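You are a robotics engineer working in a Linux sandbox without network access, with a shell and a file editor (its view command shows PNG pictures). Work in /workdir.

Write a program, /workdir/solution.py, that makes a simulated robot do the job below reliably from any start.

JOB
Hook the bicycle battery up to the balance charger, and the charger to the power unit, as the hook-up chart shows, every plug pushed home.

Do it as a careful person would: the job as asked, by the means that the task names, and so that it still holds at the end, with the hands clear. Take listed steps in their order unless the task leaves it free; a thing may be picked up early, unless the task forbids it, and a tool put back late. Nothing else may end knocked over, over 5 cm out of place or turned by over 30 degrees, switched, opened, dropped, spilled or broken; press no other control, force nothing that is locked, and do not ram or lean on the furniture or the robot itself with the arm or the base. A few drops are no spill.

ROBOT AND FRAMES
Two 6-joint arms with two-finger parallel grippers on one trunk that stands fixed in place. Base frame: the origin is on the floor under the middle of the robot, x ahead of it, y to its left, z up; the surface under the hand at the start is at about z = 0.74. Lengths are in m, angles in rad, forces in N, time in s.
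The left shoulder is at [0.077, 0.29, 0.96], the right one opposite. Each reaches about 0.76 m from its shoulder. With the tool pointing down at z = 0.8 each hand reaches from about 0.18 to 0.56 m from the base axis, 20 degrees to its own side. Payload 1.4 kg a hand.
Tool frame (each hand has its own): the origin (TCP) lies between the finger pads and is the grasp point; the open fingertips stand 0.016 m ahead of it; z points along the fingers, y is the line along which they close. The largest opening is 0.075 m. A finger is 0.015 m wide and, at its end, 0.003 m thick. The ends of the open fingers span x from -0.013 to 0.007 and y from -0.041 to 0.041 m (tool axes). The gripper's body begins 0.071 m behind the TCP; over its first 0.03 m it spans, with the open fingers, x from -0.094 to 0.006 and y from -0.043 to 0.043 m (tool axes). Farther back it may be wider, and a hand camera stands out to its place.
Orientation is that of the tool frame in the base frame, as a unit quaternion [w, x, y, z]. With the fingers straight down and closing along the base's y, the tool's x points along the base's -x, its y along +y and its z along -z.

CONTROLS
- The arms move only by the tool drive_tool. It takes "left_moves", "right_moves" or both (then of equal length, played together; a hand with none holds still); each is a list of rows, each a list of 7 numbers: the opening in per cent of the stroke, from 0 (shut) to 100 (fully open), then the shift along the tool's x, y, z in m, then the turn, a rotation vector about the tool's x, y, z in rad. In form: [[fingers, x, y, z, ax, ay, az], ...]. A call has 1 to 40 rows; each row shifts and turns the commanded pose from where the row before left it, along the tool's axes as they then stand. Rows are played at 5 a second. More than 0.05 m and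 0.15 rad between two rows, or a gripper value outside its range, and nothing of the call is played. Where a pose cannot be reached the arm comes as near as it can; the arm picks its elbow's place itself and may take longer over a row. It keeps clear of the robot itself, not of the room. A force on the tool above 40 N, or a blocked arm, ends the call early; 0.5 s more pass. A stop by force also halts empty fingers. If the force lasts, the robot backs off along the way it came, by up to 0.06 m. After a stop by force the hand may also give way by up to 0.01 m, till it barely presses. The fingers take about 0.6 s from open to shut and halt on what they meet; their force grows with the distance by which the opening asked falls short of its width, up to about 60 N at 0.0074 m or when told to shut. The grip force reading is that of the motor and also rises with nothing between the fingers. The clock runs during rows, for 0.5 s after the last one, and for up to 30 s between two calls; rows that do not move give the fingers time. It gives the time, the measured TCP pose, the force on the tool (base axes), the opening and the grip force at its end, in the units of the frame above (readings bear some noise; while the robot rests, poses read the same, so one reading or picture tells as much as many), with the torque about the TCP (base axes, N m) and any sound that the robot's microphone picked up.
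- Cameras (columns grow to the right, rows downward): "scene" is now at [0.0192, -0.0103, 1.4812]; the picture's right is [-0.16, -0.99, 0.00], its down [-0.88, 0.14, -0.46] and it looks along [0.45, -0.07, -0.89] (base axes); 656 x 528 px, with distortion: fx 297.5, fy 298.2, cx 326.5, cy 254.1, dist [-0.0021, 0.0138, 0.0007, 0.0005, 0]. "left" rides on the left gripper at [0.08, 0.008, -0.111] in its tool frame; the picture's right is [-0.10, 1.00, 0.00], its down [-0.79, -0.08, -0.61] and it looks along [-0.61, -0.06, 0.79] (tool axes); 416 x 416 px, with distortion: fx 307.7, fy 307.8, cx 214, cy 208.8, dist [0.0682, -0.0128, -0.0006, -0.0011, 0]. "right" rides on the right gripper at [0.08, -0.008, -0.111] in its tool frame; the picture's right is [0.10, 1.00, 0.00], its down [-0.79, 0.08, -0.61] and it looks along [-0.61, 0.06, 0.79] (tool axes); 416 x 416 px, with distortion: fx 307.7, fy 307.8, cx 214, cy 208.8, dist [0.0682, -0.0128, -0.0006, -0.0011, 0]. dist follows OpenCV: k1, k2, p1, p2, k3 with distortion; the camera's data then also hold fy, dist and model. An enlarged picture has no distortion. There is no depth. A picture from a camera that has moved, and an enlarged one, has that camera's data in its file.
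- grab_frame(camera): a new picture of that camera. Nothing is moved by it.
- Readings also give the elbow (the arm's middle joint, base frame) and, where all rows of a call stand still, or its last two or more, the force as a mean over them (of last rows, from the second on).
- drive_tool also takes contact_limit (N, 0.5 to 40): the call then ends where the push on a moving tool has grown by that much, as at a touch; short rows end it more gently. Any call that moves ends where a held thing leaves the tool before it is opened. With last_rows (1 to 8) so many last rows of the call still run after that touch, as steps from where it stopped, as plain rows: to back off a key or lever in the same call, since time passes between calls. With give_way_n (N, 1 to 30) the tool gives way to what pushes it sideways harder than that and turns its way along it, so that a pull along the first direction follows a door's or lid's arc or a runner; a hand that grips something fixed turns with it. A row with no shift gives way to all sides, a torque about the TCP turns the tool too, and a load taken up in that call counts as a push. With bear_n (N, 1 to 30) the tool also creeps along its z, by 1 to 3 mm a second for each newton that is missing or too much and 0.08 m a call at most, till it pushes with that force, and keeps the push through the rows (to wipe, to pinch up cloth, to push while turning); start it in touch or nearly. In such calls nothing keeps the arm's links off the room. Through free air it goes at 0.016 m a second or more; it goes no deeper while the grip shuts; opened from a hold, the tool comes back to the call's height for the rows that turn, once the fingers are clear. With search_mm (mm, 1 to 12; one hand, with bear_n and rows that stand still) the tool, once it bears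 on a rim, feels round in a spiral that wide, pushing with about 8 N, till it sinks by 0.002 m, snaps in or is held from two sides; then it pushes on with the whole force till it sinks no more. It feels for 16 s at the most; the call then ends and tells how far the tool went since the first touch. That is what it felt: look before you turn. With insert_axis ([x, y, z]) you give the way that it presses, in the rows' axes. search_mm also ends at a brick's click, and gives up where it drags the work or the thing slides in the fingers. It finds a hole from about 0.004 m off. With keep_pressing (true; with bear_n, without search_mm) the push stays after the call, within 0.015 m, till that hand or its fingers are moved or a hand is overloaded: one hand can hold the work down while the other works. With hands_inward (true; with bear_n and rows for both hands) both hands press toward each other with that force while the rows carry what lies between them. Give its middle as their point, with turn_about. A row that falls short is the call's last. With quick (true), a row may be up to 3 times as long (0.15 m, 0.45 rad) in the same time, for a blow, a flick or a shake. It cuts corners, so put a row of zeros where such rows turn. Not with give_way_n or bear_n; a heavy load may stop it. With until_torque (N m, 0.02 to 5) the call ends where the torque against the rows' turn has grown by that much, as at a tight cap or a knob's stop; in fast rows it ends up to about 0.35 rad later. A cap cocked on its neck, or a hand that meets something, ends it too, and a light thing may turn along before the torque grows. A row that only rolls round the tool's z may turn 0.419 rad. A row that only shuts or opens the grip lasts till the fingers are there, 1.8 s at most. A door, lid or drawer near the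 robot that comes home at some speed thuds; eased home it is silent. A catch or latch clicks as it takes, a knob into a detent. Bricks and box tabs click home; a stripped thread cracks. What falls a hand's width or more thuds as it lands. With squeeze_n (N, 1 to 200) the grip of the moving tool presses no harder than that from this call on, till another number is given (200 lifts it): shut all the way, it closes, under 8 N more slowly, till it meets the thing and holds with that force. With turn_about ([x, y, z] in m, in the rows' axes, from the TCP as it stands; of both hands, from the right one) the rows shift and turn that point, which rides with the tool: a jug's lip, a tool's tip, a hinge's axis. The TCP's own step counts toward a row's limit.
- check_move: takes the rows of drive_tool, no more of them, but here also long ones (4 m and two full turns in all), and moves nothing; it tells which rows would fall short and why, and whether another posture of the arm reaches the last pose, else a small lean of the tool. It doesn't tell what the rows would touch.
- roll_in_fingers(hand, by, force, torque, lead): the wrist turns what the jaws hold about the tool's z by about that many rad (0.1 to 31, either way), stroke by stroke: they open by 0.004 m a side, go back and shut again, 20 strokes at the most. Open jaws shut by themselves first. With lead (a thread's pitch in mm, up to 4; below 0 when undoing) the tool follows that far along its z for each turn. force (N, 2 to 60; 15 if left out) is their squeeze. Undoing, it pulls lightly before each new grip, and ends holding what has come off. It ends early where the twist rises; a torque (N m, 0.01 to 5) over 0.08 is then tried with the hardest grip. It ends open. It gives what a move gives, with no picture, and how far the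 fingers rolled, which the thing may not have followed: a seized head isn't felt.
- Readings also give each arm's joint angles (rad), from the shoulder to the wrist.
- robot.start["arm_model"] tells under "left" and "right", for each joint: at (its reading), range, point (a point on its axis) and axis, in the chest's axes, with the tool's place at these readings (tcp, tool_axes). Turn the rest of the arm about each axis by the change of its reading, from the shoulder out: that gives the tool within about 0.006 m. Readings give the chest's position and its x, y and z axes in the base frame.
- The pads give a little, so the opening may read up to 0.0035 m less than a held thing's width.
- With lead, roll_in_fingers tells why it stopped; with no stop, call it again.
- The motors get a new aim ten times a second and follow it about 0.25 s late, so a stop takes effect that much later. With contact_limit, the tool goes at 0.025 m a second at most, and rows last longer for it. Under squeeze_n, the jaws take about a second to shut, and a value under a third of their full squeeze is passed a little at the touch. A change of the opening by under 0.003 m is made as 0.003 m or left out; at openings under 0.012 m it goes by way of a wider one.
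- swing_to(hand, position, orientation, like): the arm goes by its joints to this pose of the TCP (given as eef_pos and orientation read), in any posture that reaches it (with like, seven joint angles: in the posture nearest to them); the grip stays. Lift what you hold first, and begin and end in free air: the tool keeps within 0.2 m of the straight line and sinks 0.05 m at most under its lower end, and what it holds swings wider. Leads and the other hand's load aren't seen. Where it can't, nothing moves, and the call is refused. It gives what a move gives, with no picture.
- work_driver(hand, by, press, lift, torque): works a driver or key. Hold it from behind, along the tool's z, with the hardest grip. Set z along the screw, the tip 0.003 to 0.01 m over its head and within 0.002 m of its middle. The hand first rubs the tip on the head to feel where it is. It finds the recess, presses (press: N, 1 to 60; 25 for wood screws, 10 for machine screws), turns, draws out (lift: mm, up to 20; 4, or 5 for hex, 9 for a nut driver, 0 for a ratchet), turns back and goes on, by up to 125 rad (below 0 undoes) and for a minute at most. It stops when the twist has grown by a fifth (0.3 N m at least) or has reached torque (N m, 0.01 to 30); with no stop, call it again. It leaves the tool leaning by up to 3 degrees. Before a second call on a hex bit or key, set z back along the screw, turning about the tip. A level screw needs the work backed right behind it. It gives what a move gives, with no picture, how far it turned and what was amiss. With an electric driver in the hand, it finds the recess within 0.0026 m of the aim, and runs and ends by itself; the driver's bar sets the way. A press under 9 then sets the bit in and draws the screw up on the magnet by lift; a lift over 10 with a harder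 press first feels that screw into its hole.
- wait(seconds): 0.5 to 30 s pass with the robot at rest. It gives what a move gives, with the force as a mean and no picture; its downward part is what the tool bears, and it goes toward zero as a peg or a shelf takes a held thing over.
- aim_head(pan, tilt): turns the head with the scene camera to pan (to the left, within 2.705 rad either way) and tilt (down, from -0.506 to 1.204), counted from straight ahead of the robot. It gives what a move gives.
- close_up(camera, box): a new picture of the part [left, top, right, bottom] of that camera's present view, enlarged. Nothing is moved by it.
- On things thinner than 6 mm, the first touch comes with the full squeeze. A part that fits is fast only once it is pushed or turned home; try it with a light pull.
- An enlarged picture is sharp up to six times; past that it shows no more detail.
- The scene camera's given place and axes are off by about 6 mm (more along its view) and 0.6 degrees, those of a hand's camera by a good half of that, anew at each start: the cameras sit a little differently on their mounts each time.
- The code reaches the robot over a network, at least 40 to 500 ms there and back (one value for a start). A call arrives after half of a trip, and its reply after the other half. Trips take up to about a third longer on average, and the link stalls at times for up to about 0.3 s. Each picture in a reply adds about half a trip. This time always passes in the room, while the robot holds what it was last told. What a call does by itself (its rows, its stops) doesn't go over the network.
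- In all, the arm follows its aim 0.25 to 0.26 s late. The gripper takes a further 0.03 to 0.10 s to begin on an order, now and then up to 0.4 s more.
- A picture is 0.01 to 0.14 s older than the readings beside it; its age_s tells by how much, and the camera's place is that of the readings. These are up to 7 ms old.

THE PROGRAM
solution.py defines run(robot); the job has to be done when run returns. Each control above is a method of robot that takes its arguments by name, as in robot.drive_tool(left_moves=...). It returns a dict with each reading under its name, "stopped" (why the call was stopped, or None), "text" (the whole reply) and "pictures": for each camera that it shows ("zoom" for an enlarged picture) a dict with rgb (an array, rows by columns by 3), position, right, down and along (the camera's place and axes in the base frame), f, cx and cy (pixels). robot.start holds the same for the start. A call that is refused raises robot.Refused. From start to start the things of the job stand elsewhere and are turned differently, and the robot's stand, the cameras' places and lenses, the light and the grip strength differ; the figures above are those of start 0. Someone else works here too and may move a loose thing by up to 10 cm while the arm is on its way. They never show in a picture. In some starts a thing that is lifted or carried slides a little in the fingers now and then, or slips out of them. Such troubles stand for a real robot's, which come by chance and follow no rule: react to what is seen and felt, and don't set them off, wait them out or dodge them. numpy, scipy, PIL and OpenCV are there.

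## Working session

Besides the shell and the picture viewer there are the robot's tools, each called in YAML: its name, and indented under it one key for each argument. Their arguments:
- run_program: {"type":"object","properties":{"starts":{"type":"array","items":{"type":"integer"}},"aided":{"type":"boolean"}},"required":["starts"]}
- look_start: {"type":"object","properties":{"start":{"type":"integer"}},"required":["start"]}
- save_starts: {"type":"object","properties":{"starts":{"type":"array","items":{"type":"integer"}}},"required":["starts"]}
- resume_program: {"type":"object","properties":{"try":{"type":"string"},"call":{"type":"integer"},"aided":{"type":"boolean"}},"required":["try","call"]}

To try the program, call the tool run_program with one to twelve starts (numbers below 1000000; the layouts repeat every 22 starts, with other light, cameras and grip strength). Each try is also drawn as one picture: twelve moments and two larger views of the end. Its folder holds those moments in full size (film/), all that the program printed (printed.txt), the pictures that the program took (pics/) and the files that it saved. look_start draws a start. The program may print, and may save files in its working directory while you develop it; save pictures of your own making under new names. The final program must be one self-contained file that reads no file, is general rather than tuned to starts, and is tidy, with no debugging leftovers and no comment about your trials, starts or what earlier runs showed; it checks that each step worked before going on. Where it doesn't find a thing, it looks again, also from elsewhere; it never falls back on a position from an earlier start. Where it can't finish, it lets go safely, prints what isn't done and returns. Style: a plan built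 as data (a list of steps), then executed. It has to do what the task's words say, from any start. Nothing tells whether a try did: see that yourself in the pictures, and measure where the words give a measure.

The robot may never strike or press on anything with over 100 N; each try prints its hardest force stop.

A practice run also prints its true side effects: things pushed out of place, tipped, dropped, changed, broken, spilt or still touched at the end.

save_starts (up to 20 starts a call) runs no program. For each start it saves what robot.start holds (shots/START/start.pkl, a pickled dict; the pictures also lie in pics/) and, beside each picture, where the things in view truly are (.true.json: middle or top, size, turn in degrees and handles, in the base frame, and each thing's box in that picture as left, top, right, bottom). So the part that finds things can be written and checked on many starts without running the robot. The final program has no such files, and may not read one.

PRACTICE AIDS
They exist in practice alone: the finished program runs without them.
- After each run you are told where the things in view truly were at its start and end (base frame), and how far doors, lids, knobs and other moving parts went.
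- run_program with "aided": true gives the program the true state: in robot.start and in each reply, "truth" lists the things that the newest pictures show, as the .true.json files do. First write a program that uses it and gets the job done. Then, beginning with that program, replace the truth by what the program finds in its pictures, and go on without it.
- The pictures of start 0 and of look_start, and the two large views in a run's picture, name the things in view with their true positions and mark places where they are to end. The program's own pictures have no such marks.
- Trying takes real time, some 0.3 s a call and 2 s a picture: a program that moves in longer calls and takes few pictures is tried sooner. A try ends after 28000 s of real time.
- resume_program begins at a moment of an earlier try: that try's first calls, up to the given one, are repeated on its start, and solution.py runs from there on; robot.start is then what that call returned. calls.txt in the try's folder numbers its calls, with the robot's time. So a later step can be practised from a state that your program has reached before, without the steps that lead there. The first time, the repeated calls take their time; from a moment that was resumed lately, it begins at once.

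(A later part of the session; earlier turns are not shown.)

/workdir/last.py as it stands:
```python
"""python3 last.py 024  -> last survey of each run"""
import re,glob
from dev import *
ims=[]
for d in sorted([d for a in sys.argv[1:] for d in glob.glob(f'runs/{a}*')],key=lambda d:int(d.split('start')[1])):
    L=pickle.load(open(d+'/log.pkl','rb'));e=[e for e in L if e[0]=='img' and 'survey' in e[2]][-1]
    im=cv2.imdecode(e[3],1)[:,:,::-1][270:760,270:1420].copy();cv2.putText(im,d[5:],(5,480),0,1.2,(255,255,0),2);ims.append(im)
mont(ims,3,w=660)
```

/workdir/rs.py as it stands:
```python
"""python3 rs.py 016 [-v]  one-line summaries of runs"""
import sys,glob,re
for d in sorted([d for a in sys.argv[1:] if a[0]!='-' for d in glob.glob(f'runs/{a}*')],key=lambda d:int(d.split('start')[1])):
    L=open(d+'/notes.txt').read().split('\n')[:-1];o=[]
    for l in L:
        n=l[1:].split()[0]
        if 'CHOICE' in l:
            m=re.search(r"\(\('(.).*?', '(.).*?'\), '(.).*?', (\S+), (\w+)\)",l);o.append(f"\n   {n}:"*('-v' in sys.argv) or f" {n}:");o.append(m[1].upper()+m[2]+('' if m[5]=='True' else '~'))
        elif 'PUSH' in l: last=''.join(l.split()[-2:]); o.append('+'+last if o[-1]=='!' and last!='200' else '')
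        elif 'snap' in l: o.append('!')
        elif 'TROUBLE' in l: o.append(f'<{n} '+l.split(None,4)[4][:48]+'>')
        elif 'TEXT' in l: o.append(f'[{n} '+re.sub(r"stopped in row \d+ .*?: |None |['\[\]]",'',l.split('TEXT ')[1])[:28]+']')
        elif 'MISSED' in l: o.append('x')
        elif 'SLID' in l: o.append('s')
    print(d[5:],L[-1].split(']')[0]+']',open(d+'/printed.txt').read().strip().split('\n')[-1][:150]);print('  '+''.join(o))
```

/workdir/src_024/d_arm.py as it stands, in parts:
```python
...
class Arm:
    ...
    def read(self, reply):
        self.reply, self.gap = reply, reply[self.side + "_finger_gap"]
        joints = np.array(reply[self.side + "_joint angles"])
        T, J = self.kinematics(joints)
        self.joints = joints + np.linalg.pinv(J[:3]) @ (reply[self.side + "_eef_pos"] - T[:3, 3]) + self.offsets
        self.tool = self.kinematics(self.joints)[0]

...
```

View /workdir/v/a.png

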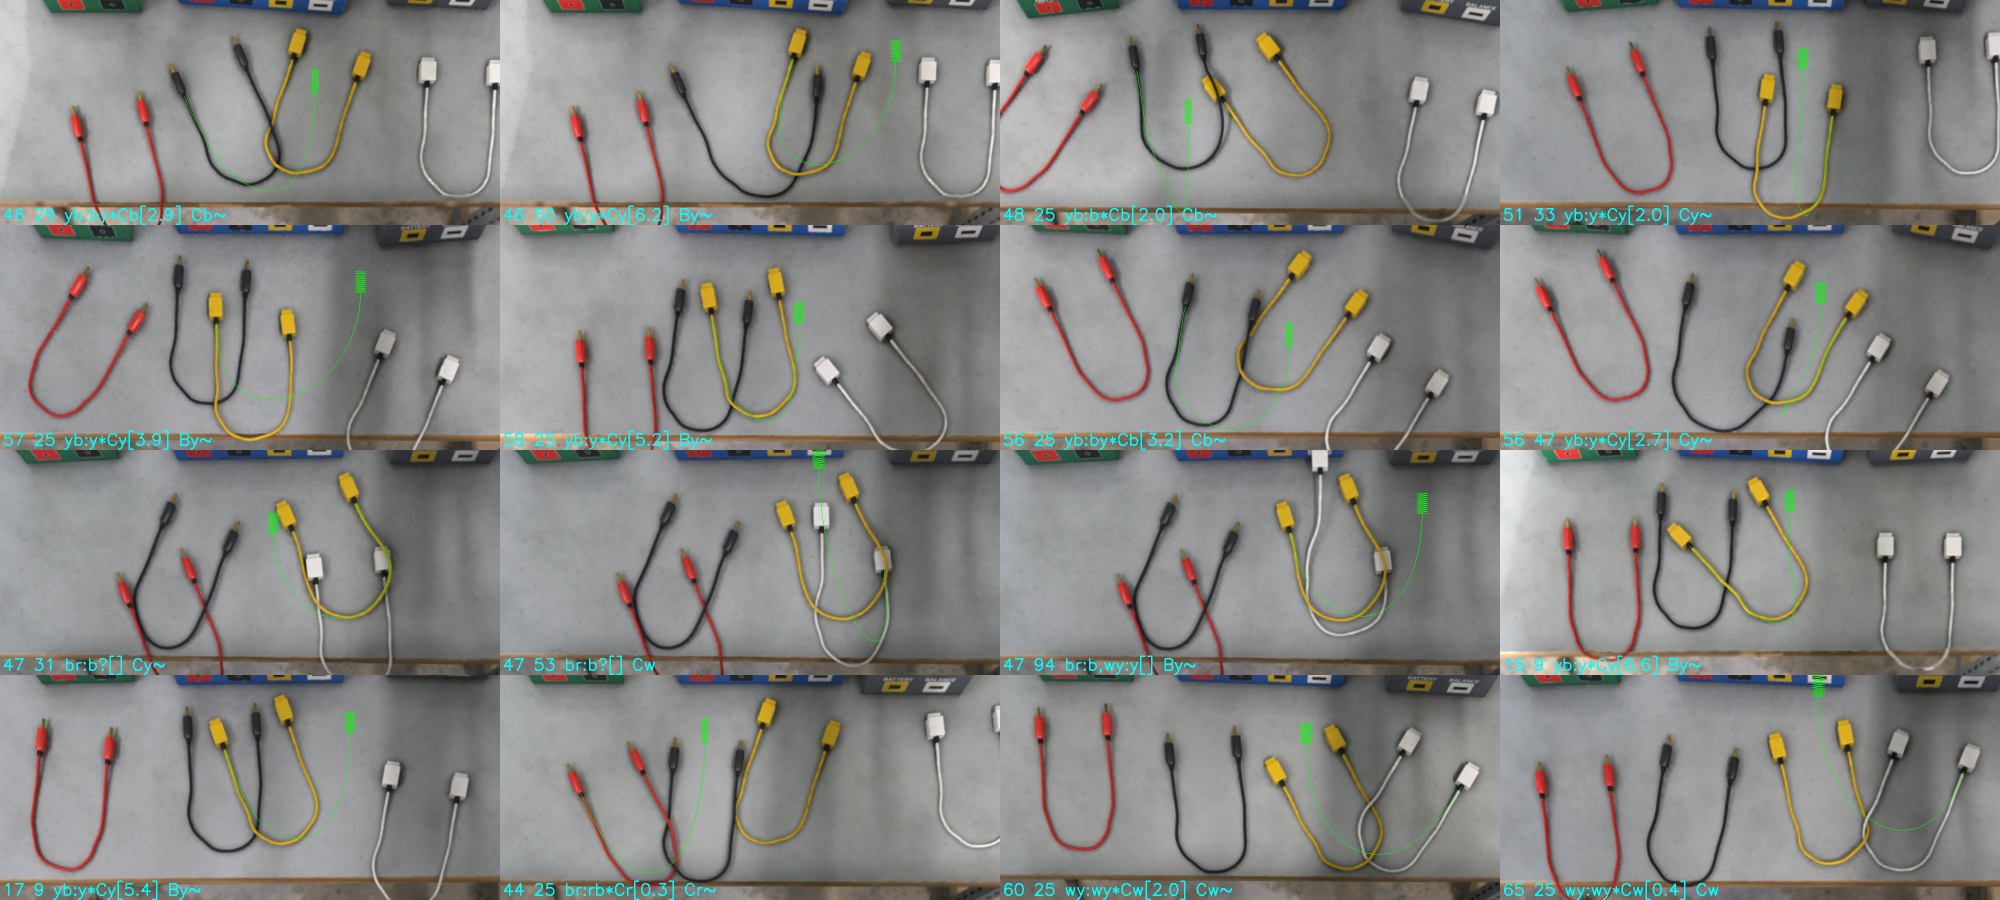

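run_program:
  starts: [45,49,50,59,61,68,69,70,73,78,79,80]

```text
start 45: the program ran to its end; ended at 676 s after 453 calls; force stops 0; side effects: none; picture: runs/025_start45/film.png
truly, at the start (base frame, m): red lead middle [0.305, 0.249, 0.743]; red plug middle [0.419, 0.285, 0.746], turned -96.0 degrees; red plug middle [0.409, 0.191, 0.746], turned -96.0 degrees; black lead middle [0.297, 0.068, 0.743]; black plug middle [0.407, 0.117, 0.746], turned -89.0 degrees; black plug middle [0.408, 0.023, 0.746], turned -89.0 degrees; yellow lead middle [0.274, -0.084, 0.743]; yellow plug middle [0.382, -0.038, 0.746], turned -91.0 degrees; yellow plug middle [0.381, -0.132, 0.746], turned -91.0 degrees; white lead middle [0.347, -0.252, 0.743]; white plug middle [0.451, -0.199, 0.746], turned -87.0 degrees; white plug middle [0.456, -0.293, 0.746], turned -87.0 degrees; grey bicycle battery middle [0.554, -0.233, 0.78], turned -88.0 degrees; green power unit middle [0.555, 0.225, 0.775], turned -90.0 degrees; blue balance charger middle [0.544, -0.018, 0.761], turned -89.0 degrees; teal cell middle [0.315, 0.423, 0.755], turned -90.0 degrees
truly, at the end (base frame, m): red lead middle [0.397, 0.16, 0.75]; red plug middle [0.5, 0.253, 0.761], turned -90.0 degrees; red plug middle [0.5, 0.063, 0.761], turned -90.0 degrees; black lead middle [0.397, 0.102, 0.751]; black plug middle [0.5, 0.197, 0.761], turned -90.0 degrees; black plug middle [0.499, 0.009, 0.761], turned -90.0 degrees; yellow lead middle [0.393, -0.122, 0.75]; yellow plug middle [0.497, -0.045, 0.761], turned -90.0 degrees; yellow plug middle [0.497, -0.204, 0.761], turned -90.0 degrees; white lead middle [0.393, -0.179, 0.751]; white plug middle [0.496, -0.099, 0.761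], turned -90.0 degrees; white plug middle [0.496, -0.26, 0.761], turned -91.0 degrees; teal cell middle [0.315, 0.423, 0.755], turned -90.0 degrees; teal cell middle [0.315, 0.459, 0.755], turned -90.0 degrees; teal cell middle [0.315, 0.495, 0.755], turned -90.0 degrees; cell rest middle [0.315, 0.495, 0.745], turned -90.0 degrees
All eight plugs are home.

start 49: the program ran to its end; ended at 627 s after 439 calls; force stops 0; side effects: none; picture: runs/025_start49/film.png
truly, at the start (base frame, m): red lead middle [0.307, 0.231, 0.744]; red plug middle [0.422, 0.264, 0.746], turned -97.0 degrees; red plug middle [0.411, 0.171, 0.746], turned -97.0 degrees; black lead middle [0.379, 0.165, 0.743]; black plug middle [0.496, 0.191, 0.746], turned -101.0 degrees; black plug middle [0.478, 0.098, 0.746], turned -101.0 degrees; yellow lead middle [0.376, -0.027, 0.743]; yellow plug middle [0.491, -0.001, 0.746], turned -101.0 degrees; yellow plug middle [0.473, -0.094, 0.746], turned -101.0 degrees; white lead middle [0.277, -0.204, 0.741]; white plug middle [0.386, -0.161, 0.746], turned -92.0 degrees; white plug middle [0.383, -0.255, 0.746], turned -92.0 degrees; green power unit middle [0.598, 0.246, 0.775], turned -89.0 degrees; blue balance charger middle [0.601, 0.029, 0.761], turned -92.0 degrees; teal cell middle [0.365, 0.473, 0.755], turned -90.0 degrees; grey bicycle battery middle [0.594, -0.222, 0.78], turned -84.0 degrees
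truly, at the end (base frame, m): red lead middle [0.444, 0.193, 0.751]; red plug middle [0.55, 0.276, 0.761], turned -90.0 degrees; red plug middle [0.549, 0.108, 0.761], turned -91.0 degrees; black lead middle [0.444, 0.135, 0.75]; black plug middle [0.55, 0.22, 0.761], turned -90.0 degrees; black plug middle [0.549, 0.054, 0.761], turned -90.0 degrees; yellow lead middle [0.447, -0.095, 0.751]; yellow plug middle [0.547, 0.0, 0.761], turned -90.0 degrees; yellow plug middle [0.546, -0.189, 0.762], turned -89.0 degrees; white lead middle [0.447, -0.154, 0.75]; white plug middle [0.546, -0.054, 0.761], turned -89.0 degrees; white plug middle [0.546, -0.245, 0.761], turned -91.0 degrees; teal cell middle [0.365, 0.473, 0.755], turned -90.0 degrees; teal cell middle [0.365, 0.509, 0.755], turned -90.0 degrees; teal cell middle [0.365, 0.545, 0.755], turned -90.0 degrees; cell rest middle [0.365, 0.545, 0.745], turned -90.0 degrees
All eight plugs are home.

start 50: the program ran to its end; ended at 532 s after 396 calls; force stops 0; side effects: none; picture: runs/025_start50/film.png
truly, at the start (base frame, m): red lead middle [0.377, 0.138, 0.743]; red plug middle [0.491, 0.178, 0.746], turned -94.0 degrees; red plug middle [0.484, 0.084, 0.746], turned -94.0 degrees; black lead middle [0.338, 0.008, 0.743]; black plug middle [0.407, 0.106, 0.746], turned -58.0 degrees; black plug middle [0.457, 0.026, 0.746], turned -58.0 degrees; yellow lead middle [0.392, -0.088, 0.744]; yellow plug middle [0.491, -0.023, 0.746], turned -79.0 degrees; yellow plug middle [0.505, -0.116, 0.746], turned -82.0 degrees; white lead middle [0.385, -0.121, 0.743]; white plug middle [0.491, -0.071, 0.746], turned -87.0 degrees; white plug middle [0.494, -0.165, 0.746], turned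 -88.0 degrees; blue balance charger middle [0.597, 0.019, 0.761], turned -88.0 degrees; green power unit middle [0.605, 0.276, 0.775], turned -89.0 degrees; teal cell middle [0.365, 0.473, 0.755], turned -90.0 degrees; grey bicycle battery middle [0.592, -0.225, 0.78], turned -97.0 degrees
truly, at the end (base frame, m): red lead middle [0.449, 0.205, 0.749]; red plug middle [0.55, 0.304, 0.761], turned -90.0 degrees; red plug middle [0.549, 0.102, 0.761], turned -91.0 degrees; black lead middle [0.449, 0.147, 0.751]; black plug middle [0.55, 0.248, 0.761], turned -90.0 degrees; black plug middle [0.549, 0.048, 0.761], turned -90.0 degrees; yellow lead middle [0.448, -0.106, 0.752]; yellow plug middle [0.547, -0.006, 0.761], turned -90.0 degrees; yellow plug middle [0.547, -0.205, 0.761], turned -89.0 degrees; white lead middle [0.448, -0.159, 0.75]; white plug middle [0.546, -0.06, 0.761], turned -90.0 degrees; white plug middle [0.546, -0.26, 0.761], turned -92.0 degrees; teal cell middle [0.365, 0.473, 0.755], turned -90.0 degrees; teal cell middle [0.365, 0.509, 0.755], turned -90.0 degrees; teal cell middle [0.365, 0.545, 0.755], turned -90.0 degrees; cell rest middle [0.365, 0.545, 0.745], turned -90.0 degrees
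All eight plugs are home.

start 59: the program ran to its end; ended at 661 s after 422 calls; force stops 0; side effects: none; picture: runs/025_start59/film.png
truly, at the start (base frame, m): red lead middle [0.284, 0.232, 0.743]; red plug middle [0.394, 0.282, 0.746], turned -89.0 degrees; red plug middle [0.396, 0.188, 0.746], turned -89.0 degrees; black lead middle [0.328, 0.11, 0.743]; black plug middle [0.443, 0.151, 0.746], turned -93.0 degrees; black plug middle [0.433, 0.051, 0.746], turned -92.0 degrees; yellow lead middle [0.336, 0.009, 0.744]; yellow plug middle [0.391, 0.126, 0.746], turned -45.0 degrees; yellow plug middle [0.454, 0.016, 0.746], turned -60.0 degrees; white lead middle [0.269, -0.208, 0.743]; white plug middle [0.377, -0.162, 0.746], turned -90.0 degrees; white plug middle [0.376, -0.256, 0.746], turned -90.0 degrees; grey bicycle battery middle [0.545, -0.209, 0.78], turned -88.0 degrees; blue balance charger middle [0.549, 0.01, 0.761], turned -93.0 degrees; green power unit middle [0.549, 0.251, 0.775], turned -87.0 degrees; teal cell middle [0.315, 0.473, 0.755], turned -90.0 degrees
truly, at the end (base frame, m): red lead middle [0.397, 0.187, 0.751]; red plug middle [0.499, 0.281, 0.761], turned -90.0 degrees; red plug middle [0.499, 0.09, 0.761], turned -90.0 degrees; black lead middle [0.397, 0.129, 0.75]; black plug middle [0.5, 0.225, 0.761], turned -90.0 degrees; black plug middle [0.499, 0.036, 0.761], turned -90.0 degrees; yellow lead middle [0.394, -0.101, 0.751]; yellow plug middle [0.497, -0.018, 0.761], turned -90.0 degrees; yellow plug middle [0.497, -0.181, 0.761], turned -90.0 degrees; white lead middle [0.394, -0.157, 0.75]; white plug middle [0.496, -0.072, 0.761], turned -90.0 degrees; white plug middle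 [0.496, -0.237, 0.761], turned -91.0 degrees; teal cell middle [0.315, 0.473, 0.755], turned -90.0 degrees; teal cell middle [0.315, 0.509, 0.755], turned -90.0 degrees; teal cell middle [0.315, 0.545, 0.755], turned -90.0 degrees; cell rest middle [0.315, 0.545, 0.745], turned -90.0 degrees
All eight plugs are home.

start 61: the program ran to its end; ended at 663 s after 490 calls; force stops 0; side effects: none; picture: runs/025_start61/film.png
truly, at the start (base frame, m): red lead middle [0.359, 0.351, 0.743]; red plug middle [0.475, 0.383, 0.746], turned -98.0 degrees; red plug middle [0.463, 0.29, 0.746], turned -98.0 degrees; black lead middle [0.382, 0.133, 0.743]; black plug middle [0.49, 0.183, 0.746], turned -88.0 degrees; black plug middle [0.493, 0.089, 0.746], turned -86.0 degrees; yellow lead middle [0.39, 0.061, 0.744]; yellow plug middle [0.477, 0.141, 0.746], turned -71.0 degrees; yellow plug middle [0.508, 0.052, 0.746], turned -71.0 degrees; white lead middle [0.304, -0.122, 0.742]; white plug middle [0.418, -0.095, 0.746], turned -100.0 degrees; white plug middle [0.402, -0.187, 0.746], turned -100.0 degrees; grey bicycle battery middle [0.599, -0.159, 0.78], turned -92.0 degrees; blue balance charger middle [0.594, 0.084, 0.761], turned -90.0 degrees; green power unit middle [0.597, 0.321, 0.775], turned -89.0 degrees
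truly, at the end (base frame, m): red lead middle [0.446, 0.259, 0.75]; red plug middle [0.549, 0.349, 0.761], turned -90.0 degrees; red plug middle [0.549, 0.166, 0.761], turned -90.0 degrees; black lead middle [0.446, 0.202, 0.751]; black plug middle [0.549, 0.293, 0.761], turned -90.0 degrees; black plug middle [0.549, 0.112, 0.761], turned -90.0 degrees; yellow lead middle [0.447, -0.037, 0.751]; yellow plug middle [0.547, 0.057, 0.761], turned -89.0 degrees; yellow plug middle [0.547, -0.133, 0.761], turned -91.0 degrees; white lead middle [0.447, -0.094, 0.75]; white plug middle [0.546, 0.004, 0.761], turned -90.0 degrees; white plug middle [0.546, -0.189, 0.761], turned -91.0 degrees; teal cell middle [0.365, 0.523, 0.755], turned -90.0 degrees; teal cell middle [0.365, 0.559, 0.755], turned -90.0 degrees; teal cell middle [0.365, 0.595, 0.755], turned -90.0 degrees; cell rest middle [0.365, 0.595, 0.745], turned -90.0 degrees
All eight plugs are home.

start 68: the program ran to its end; ended at 845 s after 567 calls; force stops 0; side effects: none; picture: runs/025_start68/film.png
truly, at the start (base frame, m): red lead middle [0.243, 0.167, 0.742]; red plug middle [0.34, 0.237, 0.746], turned -77.0 degrees; red plug middle [0.361, 0.146, 0.746], turned -77.0 degrees; black lead middle [0.318, 0.01, 0.744]; black plug middle [0.4, 0.098, 0.746], turned -66.0 degrees; black plug middle [0.437, 0.012, 0.746], turned -67.0 degrees; yellow lead middle [0.332, -0.08, 0.744]; yellow plug middle [0.45, -0.07, 0.746], turned -107.0 degrees; yellow plug middle [0.419, -0.159, 0.746], turned -110.0 degrees; white lead middle [0.303, -0.293, 0.743]; white plug middle [0.412, -0.249, 0.746], turned -92.0 degrees; white plug middle [0.409, -0.343, 0.746], turned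 -92.0 degrees; green power unit middle [0.543, 0.211, 0.775], turned -90.0 degrees; blue balance charger middle [0.547, -0.022, 0.761], turned -94.0 degrees; grey bicycle battery middle [0.55, -0.267, 0.78], turned -93.0 degrees; teal cell middle [0.315, 0.423, 0.755], turned -90.0 degrees
truly, at the end (base frame, m): red lead middle [0.396, 0.148, 0.751]; red plug middle [0.5, 0.239, 0.761], turned -90.0 degrees; red plug middle [0.5, 0.055, 0.761], turned -90.0 degrees; black lead middle [0.396, 0.09, 0.749]; black plug middle [0.5, 0.183, 0.761], turned -90.0 degrees; black plug middle [0.499, 0.001, 0.761], turned -90.0 degrees; yellow lead middle [0.403, -0.152, 0.757]; yellow plug middle [0.497, -0.053, 0.761], turned -90.0 degrees; yellow plug middle [0.497, -0.241, 0.761], turned -89.0 degrees; white lead middle [0.401, -0.185, 0.751]; white plug middle [0.496, -0.107, 0.761], turned -90.0 degrees; white plug middle [0.496, -0.297, 0.761], turned -91.0 degrees; teal cell middle [0.315, 0.423, 0.755], turned -90.0 degrees; teal cell middle [0.315, 0.459, 0.755], turned -90.0 degrees; teal cell middle [0.315, 0.495, 0.755], turned -90.0 degrees; teal cell middle [0.315, 0.531, 0.755], turned -90.0 degrees
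All eight plugs are home.

start 69: the program ran to its end; ended at 613 s after 426 calls; force stops 0; side effects: none; picture: runs/025_start69/film.png
truly, at the start (base frame, m): red lead middle [0.235, 0.172, 0.741]; red plug middle [0.321, 0.256, 0.746], turned -69.0 degrees; red plug middle [0.355, 0.168, 0.746], turned -69.0 degrees; black lead middle [0.308, 0.19, 0.744]; black plug middle [0.43, 0.193, 0.746], turned -113.0 degrees; black plug middle [0.393, 0.107, 0.746], turned -113.0 degrees; yellow lead middle [0.347, -0.051, 0.747]; yellow plug middle [0.424, 0.035, 0.746], turned -65.0 degrees; yellow plug middle [0.463, -0.051, 0.746], turned -65.0 degrees; white lead middle [0.253, -0.065, 0.742]; white plug middle [0.354, -0.006, 0.746], turned -83.0 degrees; white plug middle [0.365, -0.099, 0.746], turned -83.0 degrees; grey bicycle battery middle [0.547, -0.177, 0.78], turned -89.0 degrees; blue balance charger middle [0.551, 0.072, 0.761], turned -88.0 degrees; green power unit middle [0.544, 0.33, 0.775], turned -86.0 degrees; teal cell middle [0.315, 0.523, 0.755], turned -90.0 degrees
truly, at the end (base frame, m): red lead middle [0.4, 0.256, 0.75]; red plug middle [0.5, 0.362, 0.761], turned -90.0 degrees; red plug middle [0.5, 0.155, 0.761], turned -90.0 degrees; black lead middle [0.399, 0.202, 0.752]; black plug middle [0.5, 0.306, 0.761], turned -90.0 degrees; black plug middle [0.499, 0.101, 0.761], turned -90.0 degrees; yellow lead middle [0.398, -0.05, 0.753]; yellow plug middle [0.497, 0.046, 0.761], turned -90.0 degrees; yellow plug middle [0.497, -0.148, 0.761], turned -90.0 degrees; white lead middle [0.398, -0.107, 0.75]; white plug middle [0.496, -0.007, 0.761], turned -90.0 degrees; white plug middle [0.496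, -0.204, 0.761], turned -91.0 degrees; teal cell middle [0.315, 0.523, 0.755], turned -90.0 degrees; teal cell middle [0.315, 0.559, 0.755], turned -90.0 degrees; teal cell middle [0.315, 0.595, 0.755], turned -90.0 degrees; cell rest middle [0.315, 0.595, 0.745], turned -90.0 degrees
All eight plugs are home.

start 70: the program ran to its end; ended at 641 s after 396 calls; force stops 0; side effects: none; picture: runs/025_start70/film.png
truly, at the start (base frame, m): red lead middle [0.316, 0.302, 0.743]; red plug middle [0.434, 0.278, 0.746], turned -125.0 degrees; red plug middle [0.381, 0.201, 0.746], turned -124.0 degrees; black lead middle [0.346, 0.077, 0.746]; black plug middle [0.443, 0.145, 0.746], turned -80.0 degrees; black plug middle [0.46, 0.052, 0.746], turned -80.0 degrees; yellow lead middle [0.338, -0.069, 0.743]; yellow plug middle [0.395, 0.034, 0.746], turned -52.0 degrees; yellow plug middle [0.452, -0.04, 0.746], turned -52.0 degrees; white lead middle [0.279, -0.274, 0.743]; white plug middle [0.393, -0.248, 0.746], turned -101.0 degrees; white plug middle [0.376, -0.34, 0.746], turned -101.0 degrees; green power unit middle [0.548, 0.235, 0.775], turned -83.0 degrees; blue balance charger middle [0.555, -0.03, 0.761], turned -90.0 degrees; grey bicycle battery middle [0.542, -0.299, 0.78], turned -99.0 degrees; teal cell middle [0.315, 0.423, 0.755], turned -90.0 degrees
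truly, at the end (base frame, m): red lead middle [0.402, 0.161, 0.75]; red plug middle [0.5, 0.268, 0.761], turned -90.0 degrees; red plug middle [0.499, 0.051, 0.761], turned -91.0 degrees; black lead middle [0.403, 0.102, 0.753]; black plug middle [0.5, 0.212, 0.761], turned -90.0 degrees; black plug middle [0.499, -0.003, 0.761], turned -90.0 degrees; yellow lead middle [0.402, -0.168, 0.751]; yellow plug middle [0.497, -0.057, 0.761], turned -90.0 degrees; yellow plug middle [0.497, -0.278, 0.761], turned -90.0 degrees; white lead middle [0.402, -0.223, 0.749]; white plug middle [0.496, -0.111, 0.761], turned -90.0 degrees; white plug middle [0.496, -0.334, 0.761], turned -91.0 degrees; teal cell middle [0.315, 0.423, 0.755], turned -90.0 degrees; teal cell middle [0.315, 0.459, 0.755], turned -90.0 degrees; teal cell middle [0.315, 0.495, 0.755], turned -90.0 degrees; cell rest middle [0.315, 0.495, 0.745], turned -90.0 degrees
All eight plugs are home.

start 73: the program ran to its end; ended at 714 s after 471 calls; force stops 0; side effects: none; picture: runs/025_start73/film.png
truly, at the start (base frame, m): red lead middle [0.358, 0.206, 0.743]; red plug middle [0.443, 0.29, 0.746], turned -69.0 degrees; red plug middle [0.478, 0.203, 0.746], turned -69.0 degrees; black lead middle [0.392, 0.042, 0.743]; black plug middle [0.498, 0.099, 0.746], turned -85.0 degrees; black plug middle [0.506, 0.006, 0.746], turned -85.0 degrees; yellow lead middle [0.323, -0.01, 0.744]; yellow plug middle [0.437, 0.021, 0.746], turned -98.0 degrees; yellow plug middle [0.423, -0.072, 0.746], turned -98.0 degrees; white lead middle [0.387, -0.254, 0.743]; white plug middle [0.491, -0.199, 0.746], turned -86.0 degrees; white plug middle [0.498, -0.293, 0.746], turned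 -86.0 degrees; green power unit middle [0.597, 0.241, 0.775], turned -85.0 degrees; teal cell middle [0.365, 0.473, 0.755], turned -90.0 degrees; grey bicycle battery middle [0.598, -0.185, 0.78], turned -95.0 degrees; teal cell middle [0.365, 0.509, 0.755], turned -90.0 degrees
truly, at the end (base frame, m): red lead middle [0.444, 0.194, 0.751]; red plug middle [0.55, 0.274, 0.761], turned -90.0 degrees; red plug middle [0.549, 0.111, 0.761], turned -90.0 degrees; black lead middle [0.444, 0.135, 0.75]; black plug middle [0.55, 0.218, 0.761], turned -90.0 degrees; black plug middle [0.549, 0.057, 0.761], turned -90.0 degrees; yellow lead middle [0.444, -0.077, 0.751]; yellow plug middle [0.547, 0.003, 0.761], turned -90.0 degrees; yellow plug middle [0.547, -0.162, 0.761], turned -90.0 degrees; white lead middle [0.444, -0.135, 0.751]; white plug middle [0.546, -0.051, 0.761], turned -90.0 degrees; white plug middle [0.546, -0.218, 0.761], turned -91.0 degrees; teal cell middle [0.365, 0.473, 0.755], turned -90.0 degrees; teal cell middle [0.365, 0.509, 0.755], turned -90.0 degrees; teal cell middle [0.365, 0.545, 0.755], turned -90.0 degrees; cell rest middle [0.365, 0.545, 0.745], turned -90.0 degrees
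All eight plugs are home.

start 78: the program ran to its end; ended at 716 s after 493 calls; force stops 0; side effects: none; picture: runs/025_start78/film.png
truly, at the start (base frame, m): red lead middle [0.389, 0.271, 0.743]; red plug middle [0.469, 0.36, 0.746], turned -65.0 degrees; red plug middle [0.508, 0.275, 0.746], turned -65.0 degrees; black lead middle [0.356, 0.14, 0.743]; black plug middle [0.474, 0.16, 0.746], turned -103.0 degrees; black plug middle [0.452, 0.069, 0.746], turned -104.0 degrees; yellow lead middle [0.396, 0.033, 0.744]; yellow plug middle [0.509, 0.007, 0.746], turned -127.0 degrees; yellow plug middle [0.455, -0.07, 0.746], turned -126.0 degrees; white lead middle [0.28, -0.084, 0.741]; white plug middle [0.395, -0.101, 0.746], turned -122.0 degrees; white plug middle [0.346, -0.18, 0.746], turned -122.0 degrees; teal cell middle [0.365, 0.523, 0.755], turned -90.0 degrees; teal cell middle [0.365, 0.559, 0.755], turned -90.0 degrees; teal cell middle [0.365, 0.595, 0.755], turned -90.0 degrees; cell rest middle [0.365, 0.595, 0.745], turned -90.0 degrees
truly, at the end (base frame, m): red lead middle [0.447, 0.24, 0.751]; red plug middle [0.549, 0.332, 0.761], turned -90.0 degrees; red plug middle [0.549, 0.144, 0.761], turned -91.0 degrees; black lead middle [0.446, 0.18, 0.75]; black plug middle [0.549, 0.276, 0.761], turned -89.0 degrees; black plug middle [0.549, 0.09, 0.761], turned -90.0 degrees; yellow lead middle [0.451, -0.07, 0.751]; yellow plug middle [0.547, 0.036, 0.761], turned -90.0 degrees; yellow plug middle [0.547, -0.178, 0.761], turned -90.0 degrees; white lead middle [0.451, -0.126, 0.75]; white plug middle [0.546, -0.018, 0.761], turned -90.0 degrees; white plug middle [0.546, -0.234, 0.761], turned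 -91.0 degrees; teal cell middle [0.365, 0.523, 0.755], turned -90.0 degrees; teal cell middle [0.365, 0.559, 0.755], turned -90.0 degrees; teal cell middle [0.365, 0.595, 0.755], turned -90.0 degrees; cell rest middle [0.365, 0.595, 0.745], turned -90.0 degrees
All eight plugs are home.

start 79: the program ran to its end; ended at 554 s after 399 calls; force stops 0; side effects: none; picture: runs/025_start79/film.png
truly, at the start (base frame, m): red lead middle [0.369, 0.285, 0.743]; red plug middle [0.439, 0.187, 0.746], turned -121.0 degrees; black lead middle [0.387, 0.093, 0.743]; black plug middle [0.5, 0.132, 0.746], turned -94.0 degrees; black plug middle [0.494, 0.039, 0.746], turned -94.0 degrees; yellow lead middle [0.336, 0.033, 0.744]; yellow plug middle [0.454, 0.081, 0.746], turned -89.0 degrees; yellow plug middle [0.431, -0.018, 0.746], turned -83.0 degrees; white lead middle [0.287, -0.156, 0.741]; white plug middle [0.404, -0.153, 0.746], turned -112.0 degrees; white plug middle [0.369, -0.24, 0.746], turned -112.0 degrees; grey bicycle battery middle [0.593, -0.21, 0.78], turned -85.0 degrees; green power unit middle [0.596, 0.258, 0.775], turned -92.0 degrees; blue balance charger middle [0.605, 0.02, 0.761], turned -90.0 degrees; teal cell middle [0.365, 0.473, 0.755], turned -90.0 degrees; teal cell middle [0.365, 0.509, 0.755], turned -90.0 degrees
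truly, at the end (base frame, m): red lead middle [0.447, 0.195, 0.751]; red plug middle [0.549, 0.286, 0.761], turned -90.0 degrees; red plug middle [0.55, 0.101, 0.761], turned -90.0 degrees; black lead middle [0.446, 0.137, 0.75]; black plug middle [0.55, 0.23, 0.761], turned -90.0 degrees; black plug middle [0.549, 0.047, 0.761], turned -90.0 degrees; yellow lead middle [0.445, -0.094, 0.75]; yellow plug middle [0.547, -0.007, 0.761], turned -90.0 degrees; yellow plug middle [0.546, -0.177, 0.761], turned -91.0 degrees; white lead middle [0.444, -0.146, 0.751]; white plug middle [0.546, -0.061, 0.761], turned -90.0 degrees; white plug middle [0.545, -0.232, 0.761], turned -93.0 degrees; teal cell middle [0.365, 0.473, 0.755], turned -90.0 degrees; teal cell middle [0.365, 0.509, 0.755], turned -90.0 degrees; teal cell middle [0.365, 0.545, 0.755], turned -90.0 degrees; cell rest middle [0.365, 0.545, 0.745], turned -90.0 degrees
All eight plugs are home.

start 80: the program ran to its end; ended at 722 s after 463 calls; force stops 0; side effects: none; picture: runs/025_start80/film.png
truly, at the start (base frame, m): red lead middle [0.29, 0.263, 0.742]; red plug middle [0.398, 0.315, 0.746], turned -87.0 degrees; red plug middle [0.402, 0.221, 0.746], turned -87.0 degrees; black lead middle [0.351, 0.15, 0.743]; black plug middle [0.468, 0.179, 0.746], turned -99.0 degrees; black plug middle [0.452, 0.086, 0.746], turned -98.0 degrees; yellow lead middle [0.371, 0.075, 0.744]; yellow plug middle [0.467, 0.14, 0.746], turned -81.0 degrees; yellow plug middle [0.487, 0.049, 0.746], turned -79.0 degrees; white lead middle [0.315, -0.124, 0.743]; white plug middle [0.367, -0.019, 0.746], turned -50.0 degrees; white plug middle [0.428, -0.092, 0.746], turned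 -50.0 degrees; green power unit middle [0.603, 0.335, 0.775], turned -88.0 degrees; blue balance charger middle [0.603, 0.069, 0.761], turned -91.0 degrees; grey bicycle battery middle [0.593, -0.179, 0.78], turned -88.0 degrees; teal cell middle [0.365, 0.523, 0.755], turned -90.0 degrees
truly, at the end (base frame, m): red lead middle [0.451, 0.258, 0.75]; red plug middle [0.55, 0.364, 0.761], turned -90.0 degrees; red plug middle [0.549, 0.149, 0.761], turned -91.0 degrees; black lead middle [0.451, 0.202, 0.751]; black plug middle [0.55, 0.308, 0.761], turned -90.0 degrees; black plug middle [0.55, 0.095, 0.761], turned -90.0 degrees; yellow lead middle [0.447, -0.054, 0.751]; yellow plug middle [0.547, 0.041, 0.761], turned -90.0 degrees; yellow plug middle [0.546, -0.148, 0.761], turned -91.0 degrees; white lead middle [0.446, -0.109, 0.749]; white plug middle [0.546, -0.013, 0.761], turned -90.0 degrees; white plug middle [0.545, -0.204, 0.761], turned -93.0 degrees; teal cell middle [0.365, 0.523, 0.755], turned -90.0 degrees; teal cell middle [0.365, 0.559, 0.755], turned -90.0 degrees; teal cell middle [0.365, 0.595, 0.755], turned -90.0 degrees; cell rest middle [0.365, 0.595, 0.745], turned -90.0 degrees
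All eight plugs are home.
```

```bash
cd /workdir; cp -r src src_025; python3 rs.py 025; python3 last.py 025
```

```text
025_start45 [453 675] All eight plugs are home.
   26:Bw! 69:Cy! 113:By~ 135:Cw! 178:By! 219:Cbxx!+202 308:Pr!+202 351:Cr~ 371:Pb! 413:Cr!
025_start49 [439 626] All eight plugs are home.
   26:Cy! 70:Bwx! 135:By~ 157:Cws! 200:By!+140 245:Cb! 289:Pr! 331:Cr~ 352:Pb!+202 396:Cr!+202
025_start50 [396 532] All eight plugs are home.
   26:Cy! 70:Cws! 111:Bws!+140 153:Bys! 196:Cb!+202 243:Cr~ 265:Pr! 308:Pb! 354:Cr!
025_start59 [422 660] All eight plugs are home.
   30:By~ 51:Cy~ 73:Bw!+140 116:Cw!+202 161:By!+140 204:Cy! 248:Cb! 291:Pr!+202 336:Cr! 378:Pb!+202
025_start61 [490 662] All eight plugs are home.
   26:By~ 47:Cy!+140 88:Bw!+140 132:Cw~ 153:By! 197:Cwx! 271:Cb! 315:Prx! 379:Cr~ 400:Pb!+202 446:Cr!+202
025_start68 [567 844] All eight plugs are home.
   28:Cb~ 50:By~ 70:Cy~ 90:Bws!+140 134:Cw~ 154:Bys! 197:Cb~ 218:Cw~ 240:Cws! 285:Cy! 327:Cb! 374:Pr~ 394:Pr!+202 439:Cr~ 461:Pb~ 483:Cr!+202 526:Pb!
025_start69 [426 612] All eight plugs are home.
   28:Cy~ 49:Cw! 92:Cy! 136:Bws! 179:By! 226:Cr~ 248:Cb! 292:Cr!+202 337:Pb!+223 384:Pr!+202
025_start70 [396 639] All eight plugs are home.
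   26:Cb~ 47:Bw! 91:Cw! 133:By!+202 180:Cy! 223:Cb! 264:Pr!+202 311:Cr! 354:Pb!
025_start73 [471 713] All eight plugs are home.
   30:Cy~ 52:Bw!+140 96:Cb~ 117:Cy! 160:By~ 182:Cw! 225:By! 269:Cb! 313:Pr!+202 360:Pb~ 382:Cr! 426:Pb!+202
025_start78 [493 715] All eight plugs are home.
   26:Cb~ 48:Cy~ 70:Bw! 116:By~ 137:By!+202 182:Cw~ 202:Cy! 245:Cws!+202 290:Cb!+202 335:Pr!+223 382:Pb~ 404:Cr! 449:Pb!
025_start79 [399 553] All eight plugs are home.
   28:By~ 49:Cys! 94:Bw! 137:Cws! 180:By! 226:Cb! 270:Pr! 311:Cr!+202 357:Pb!
025_start80 [463 721] All eight plugs are home.
   26:By~ 48:Cy~ 69:Bws! 112:Cws! 155:By!+140 199:Cy! 242:Cb! 288:Pr!+202 332:Cr~ 354:Pb~ 375:Cr! 417:Pb!+202
```

View /workdir/v/a.png

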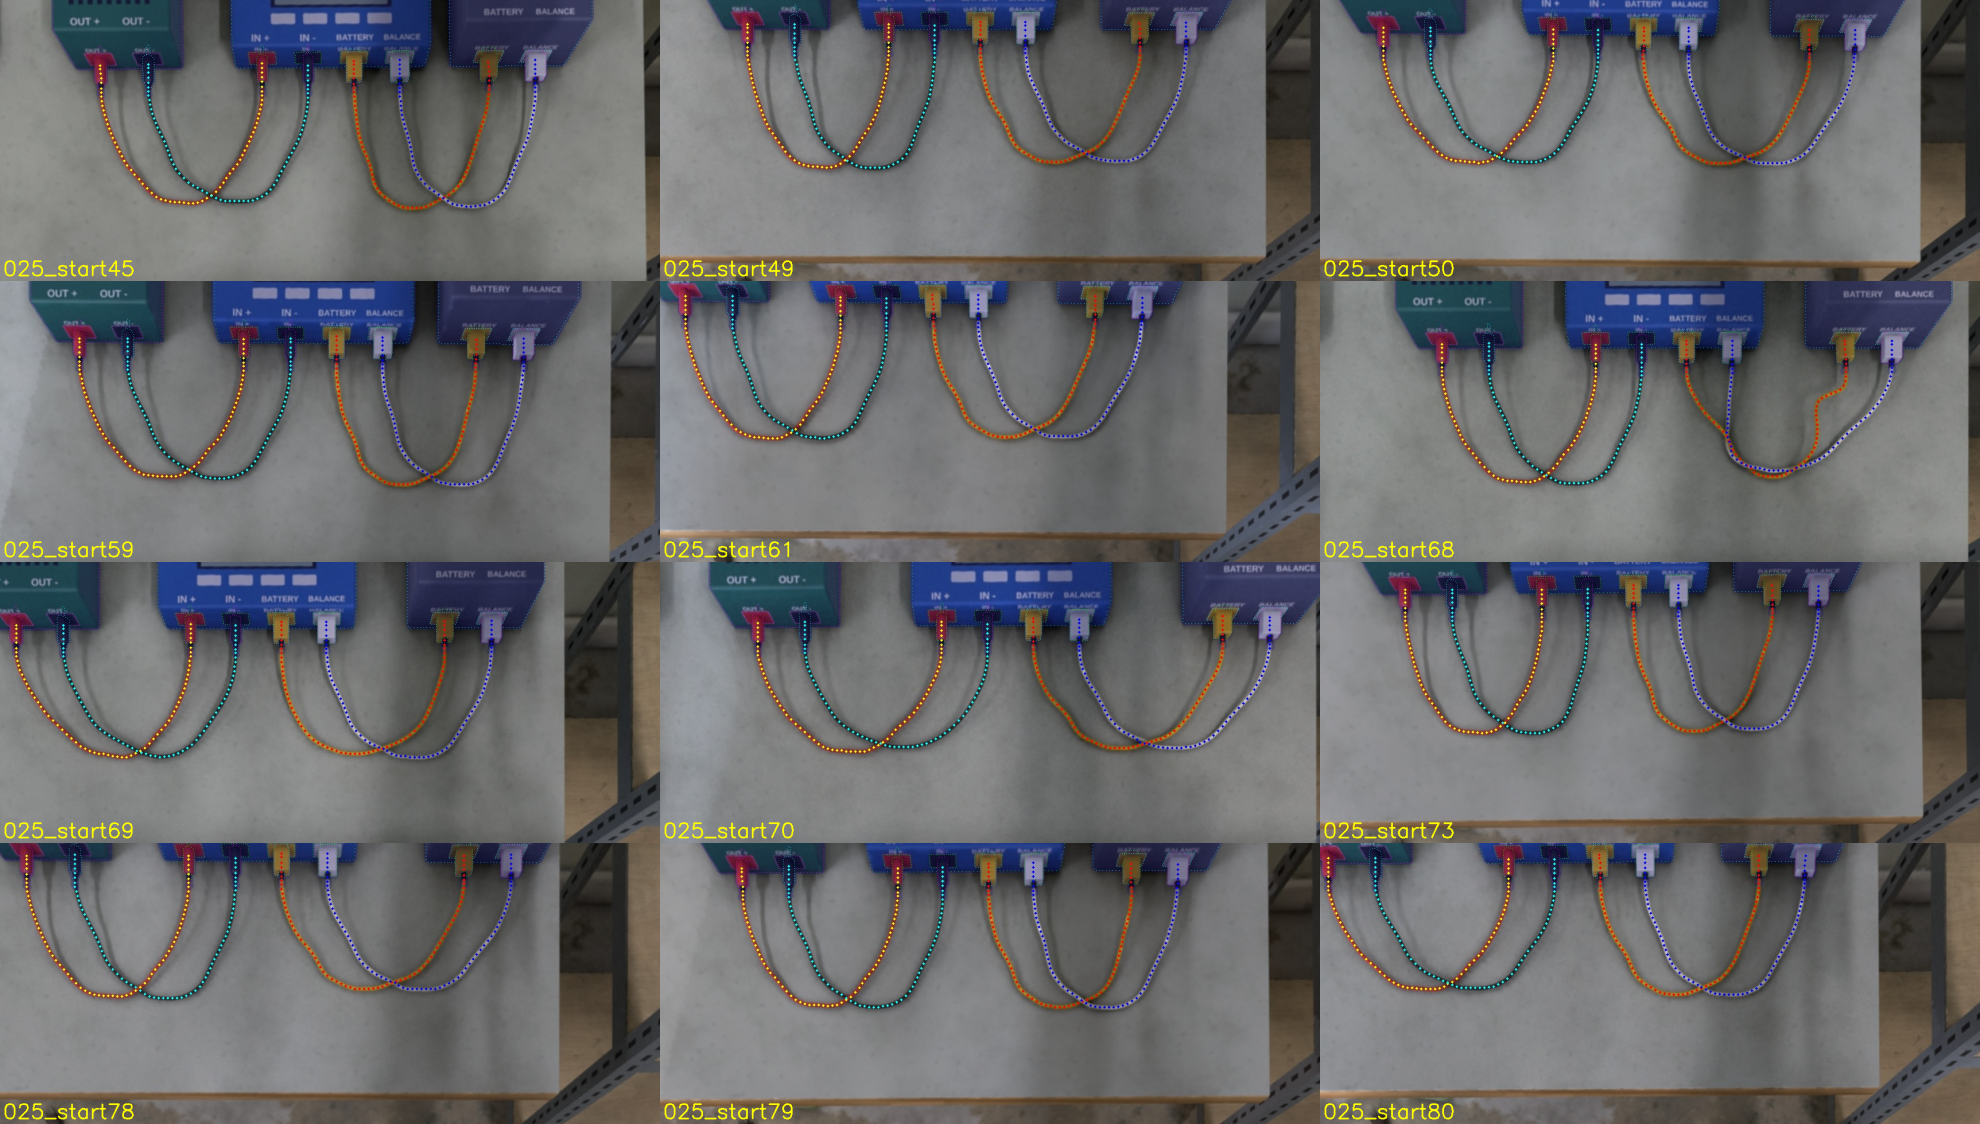

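```bash
cd /workdir
cat > ms.py <<'E'
"""misses: held fit, tip before entry, tip at miss"""
import sys,glob,re
for d in sorted(d for a in sys.argv[1:] for d in glob.glob(f'runs/{a}*')):
    for part in open(d+'/notes.txt').read().split('CHOICE')[1:]:
        if 'MISSED' not in part: continue
        print(d[5:],part[:48])
        L=[re.sub(r'(\d\.\d)\d',r'\1',re.sub(' +',' ',l)) for l in part.split('\n')];tips=[]
        for l in L:
            if ' held ' in l: print('  ',l[:110]);tips=[]
            if ' tip ' in l: tips.append(' '.join(l.split('tip [')[1].split()[:3]))
            if 'MISSED' in l or 'snap' in l: print('      ',' | '.join(tips[4:8]),'X' if 'MISS' in l else 'ok')
E
python3 ms.py 024 025
```

```text
024_start46  (('battery', 'yellow'), 'right', 0, True) tilt 
   [237 348] held 0.9 [-0.1 -0.0 0.0 0.0 -1.3 0.1] slid 0.9 [-1.3 -0.0 0.4 0.1 -1.0 0.1] 16.8
       -1.8 2.6 -0.7 | -0.7 2.7 -1.8 X
   [258 367] held 0.9 [-0.0 0.0 0.0 0.1 -0. 0.1] slid 0.9 [-1.1 -0.0 0.5 0.0 -0.0 0.0] 16.8
       -3.6 1.9 -0.5 | 0.1 1.1 -0. | 2.2 0.4 0.1 | 2.6 0.5 0.1 ok
024_start47  (('charger', 'red'), 'left', 0, True) tilt 30.0
   [401 566] held 0.7 [-1.0 0.1 -0.0 -0.0 -0.9 -0.0] slid 0.7 [ 0.0 0.0 -0.6 -0.0 -1.2 -0.0] 10.5
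       -2.9 0.9 -0.0 | -1.0 1.6 -2.9 X
   [421 583] held 0.7 [-0.0 0. -0.0 -0.0 -0.1 -0.1] slid 0.7 [ 0.7 -0.0 -0.4 -0.0 -0.3 -0.0] 10.5
       -3.1 -0.3 -1.1 | 3.7 -0.0 -0. | 10.2 -0.0 -0.0 | 10.5 0. -0.0 ok
024_start51  (('battery', 'yellow'), 'right', 0, True) tilt 
   [120 184] held 1.0 [-0.8 0.0 0. 0.3 -0.0 -0.0] slid 1.0 [-0.7 0.0 -0.0 0.3 -0.0 -0.0] 16.8
       -3.3 -0.4 -1.8 | -1.6 -0.3 -3.3 X
   [140 201] held 0.9 [-0.0 0.0 0. 0.1 -0.0 0.0] slid 0.9 [-0.2 0.0 0.0 0.1 0.0 0.1 ] 16.8
       -2.6 0.5 0.6 | -0.5 0.8 0.6 | 1.0 0.4 0.7 | 2.3 0.4 0.6 ok
024_start54  (('charger', 'white'), 'right', 0, True) tilt 3
   [175 244] held 0.9 [ 0.3 0.1 0.0 0.4 -0.9 -0.1] slid 0.9 [-0.7 -0.0 0.6 0.5 -0.5 -0.3] 20.0
       -2.7 -1.3 -1.5 | -1.0 -1.7 -3.2 X
   [195 261] held 0.9 [-0.1 -0.0 0.0 0.3 -0.0 -0.0] slid 1.0 [-1.0 -0.1 0.5 0.3 0.4 -0.0] 20.0
       -2.8 -0.0 -0.2 | -0.1 0.3 0.6 | 0.5 0.3 0.6 | 2.0 0.2 0.6 ok
024_start65  (('charger', 'black'), 'left', 0, True) tilt 30
   [217 345] held 0.6 [-3.6 0.0 -0.2 -0. -3.5 -0.0] slid 0.6 [-0.5 -0.0 -1.5 -0.0 -3.8 -0.0] 10.6
       -2.1 0.1 -0.2 | -1.7 0.0 0.0 | -1.4 0.0 0.3 X
   [239 370] held 0.4 [-0.3 0.0 -0. -0.0 -0.6 -0. ] slid 0.4 [-0.0 0.0 -0.1 -0.0 -0.6 -0. ] 10.6
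       -2.4 0.1 0.1 | -2.0 0.1 0.4 | -1.7 0.1 0.6 X
   [263 397] held 0.5 [-0.1 0.0 -0. -0.0 -0.3 0.0] slid 0.5 [-0. 0.0 -0.0 -0.0 -0.3 0.0] 10.6
       -1.2 0.2 1.9 | 2.1 0.1 1.8 | 6.3 0.1 1.3 | 6.3 0.2 1.1 ok
025_start45  (('charger', 'black'), 'left', 0, True) tilt 30
   [233 362] held 0.4 [-4.6 0.1 -0.2 0.0 -3.4 0.0] slid 0.4 [-0.7 -0.0 -1.8 0.0 -3.6 0.0] 10.6
       -2.4 1.2 -1.0 | -2.2 0.5 -2.6 | -2.2 0.3 -3.5 X
   [256 388] held 0.5 [-0.3 0.0 -0. 0. -0.4 0.0] slid 0.5 [-0.0 0.0 -0.1 0. -0.4 0.0] 10.6
       -2.6 -1.3 -0.3 | -2.5 -0.5 -1.2 | -2.5 -0.6 -1.3 X
   [278 412] held 0.4 [ 0. -0.0 -0. 0. 0.0 0.0] slid 0.4 [ 0.0 -0.0 -0.0 0. 0. 0.0] 10.6
       -1.7 -0.4 0.7 | 2.0 0.2 1.7 | 6.6 0.2 1.2 | 6.6 0.1 1.0 ok
025_start49  (('battery', 'white'), 'right', 0, True) tilt 3
   [87 136] held 0.9 [ 0.2 -0. 0.0 -0.0 -0.0 -0.1 ] slid 1.0 [-0.5 -0.0 0.2 -0.0 0.1 -0.1] 19.8
       -1.2 -1.5 -0.0 | -0.9 -1.9 -2.4 X
   [107 156] held 0.9 [ 0.1 0. 0.0 -0.0 -0.5 -0.0] slid 1.0 [-0.6 -0.0 0.3 -0.0 -0.2 -0.1] 19.8
       -2.3 0.4 0.4 | -0.0 0.1 0.5 | 1.5 0.0 0.6 | 2.5 -0.1 0.4 ok
025_start61  (('charger', 'white'), 'left', 0, True) tilt 30
   [215 315] held 0.8 [ 0.5 0.0 0.0 -0.0 -1.0 0.1] slid 0.9 [-0.5 0.1 0.6 -0.0 -0.6 0.1] 20.0
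       -1.3 -1.4 0.4 | -0.3 -2.0 -1.1 | -0.3 -2.0 -1.1 | -0.1 -2. -1.2 X
   [243 349] held 0.8 [-0.0 0.0 0.0 -0.0 -0.0 0.1] slid 0.8 [-0.7 0.1 0.4 -0.0 0.2 0.1] 20.0
       -1.7 -0.4 0.2 | 0.2 -0.7 0.3 | 0.7 -0.2 0.4 | 1.2 -0.0 0.4 ok
025_start61  (('power unit', 'red'), 'left', 0, True) tilt 3
   [329 458] held 0.7 [-0.5 -0.1 -0. -0. -0.3 -0.4] slid 0.7 [-0.5 -0.1 -0.0 -0. -0.2 -0.4] 10.6
       -1.4 -0.3 -0.7 | 0.2 0.2 -1.0 | 0.3 0.2 -1.1 X
   [351 478] held 0.7 [ 0.0 0.1 -0.0 -0.0 -0.1 -0.0] slid 0.7 [ 0.6 0.0 -0.2 -0.0 -0.3 -0.1] 10.6
       -2.3 -0.9 -0.6 | 3.7 0.1 0.1 | 9.9 0.1 0.0 | 10.6 0.2 -0.2 ok
```

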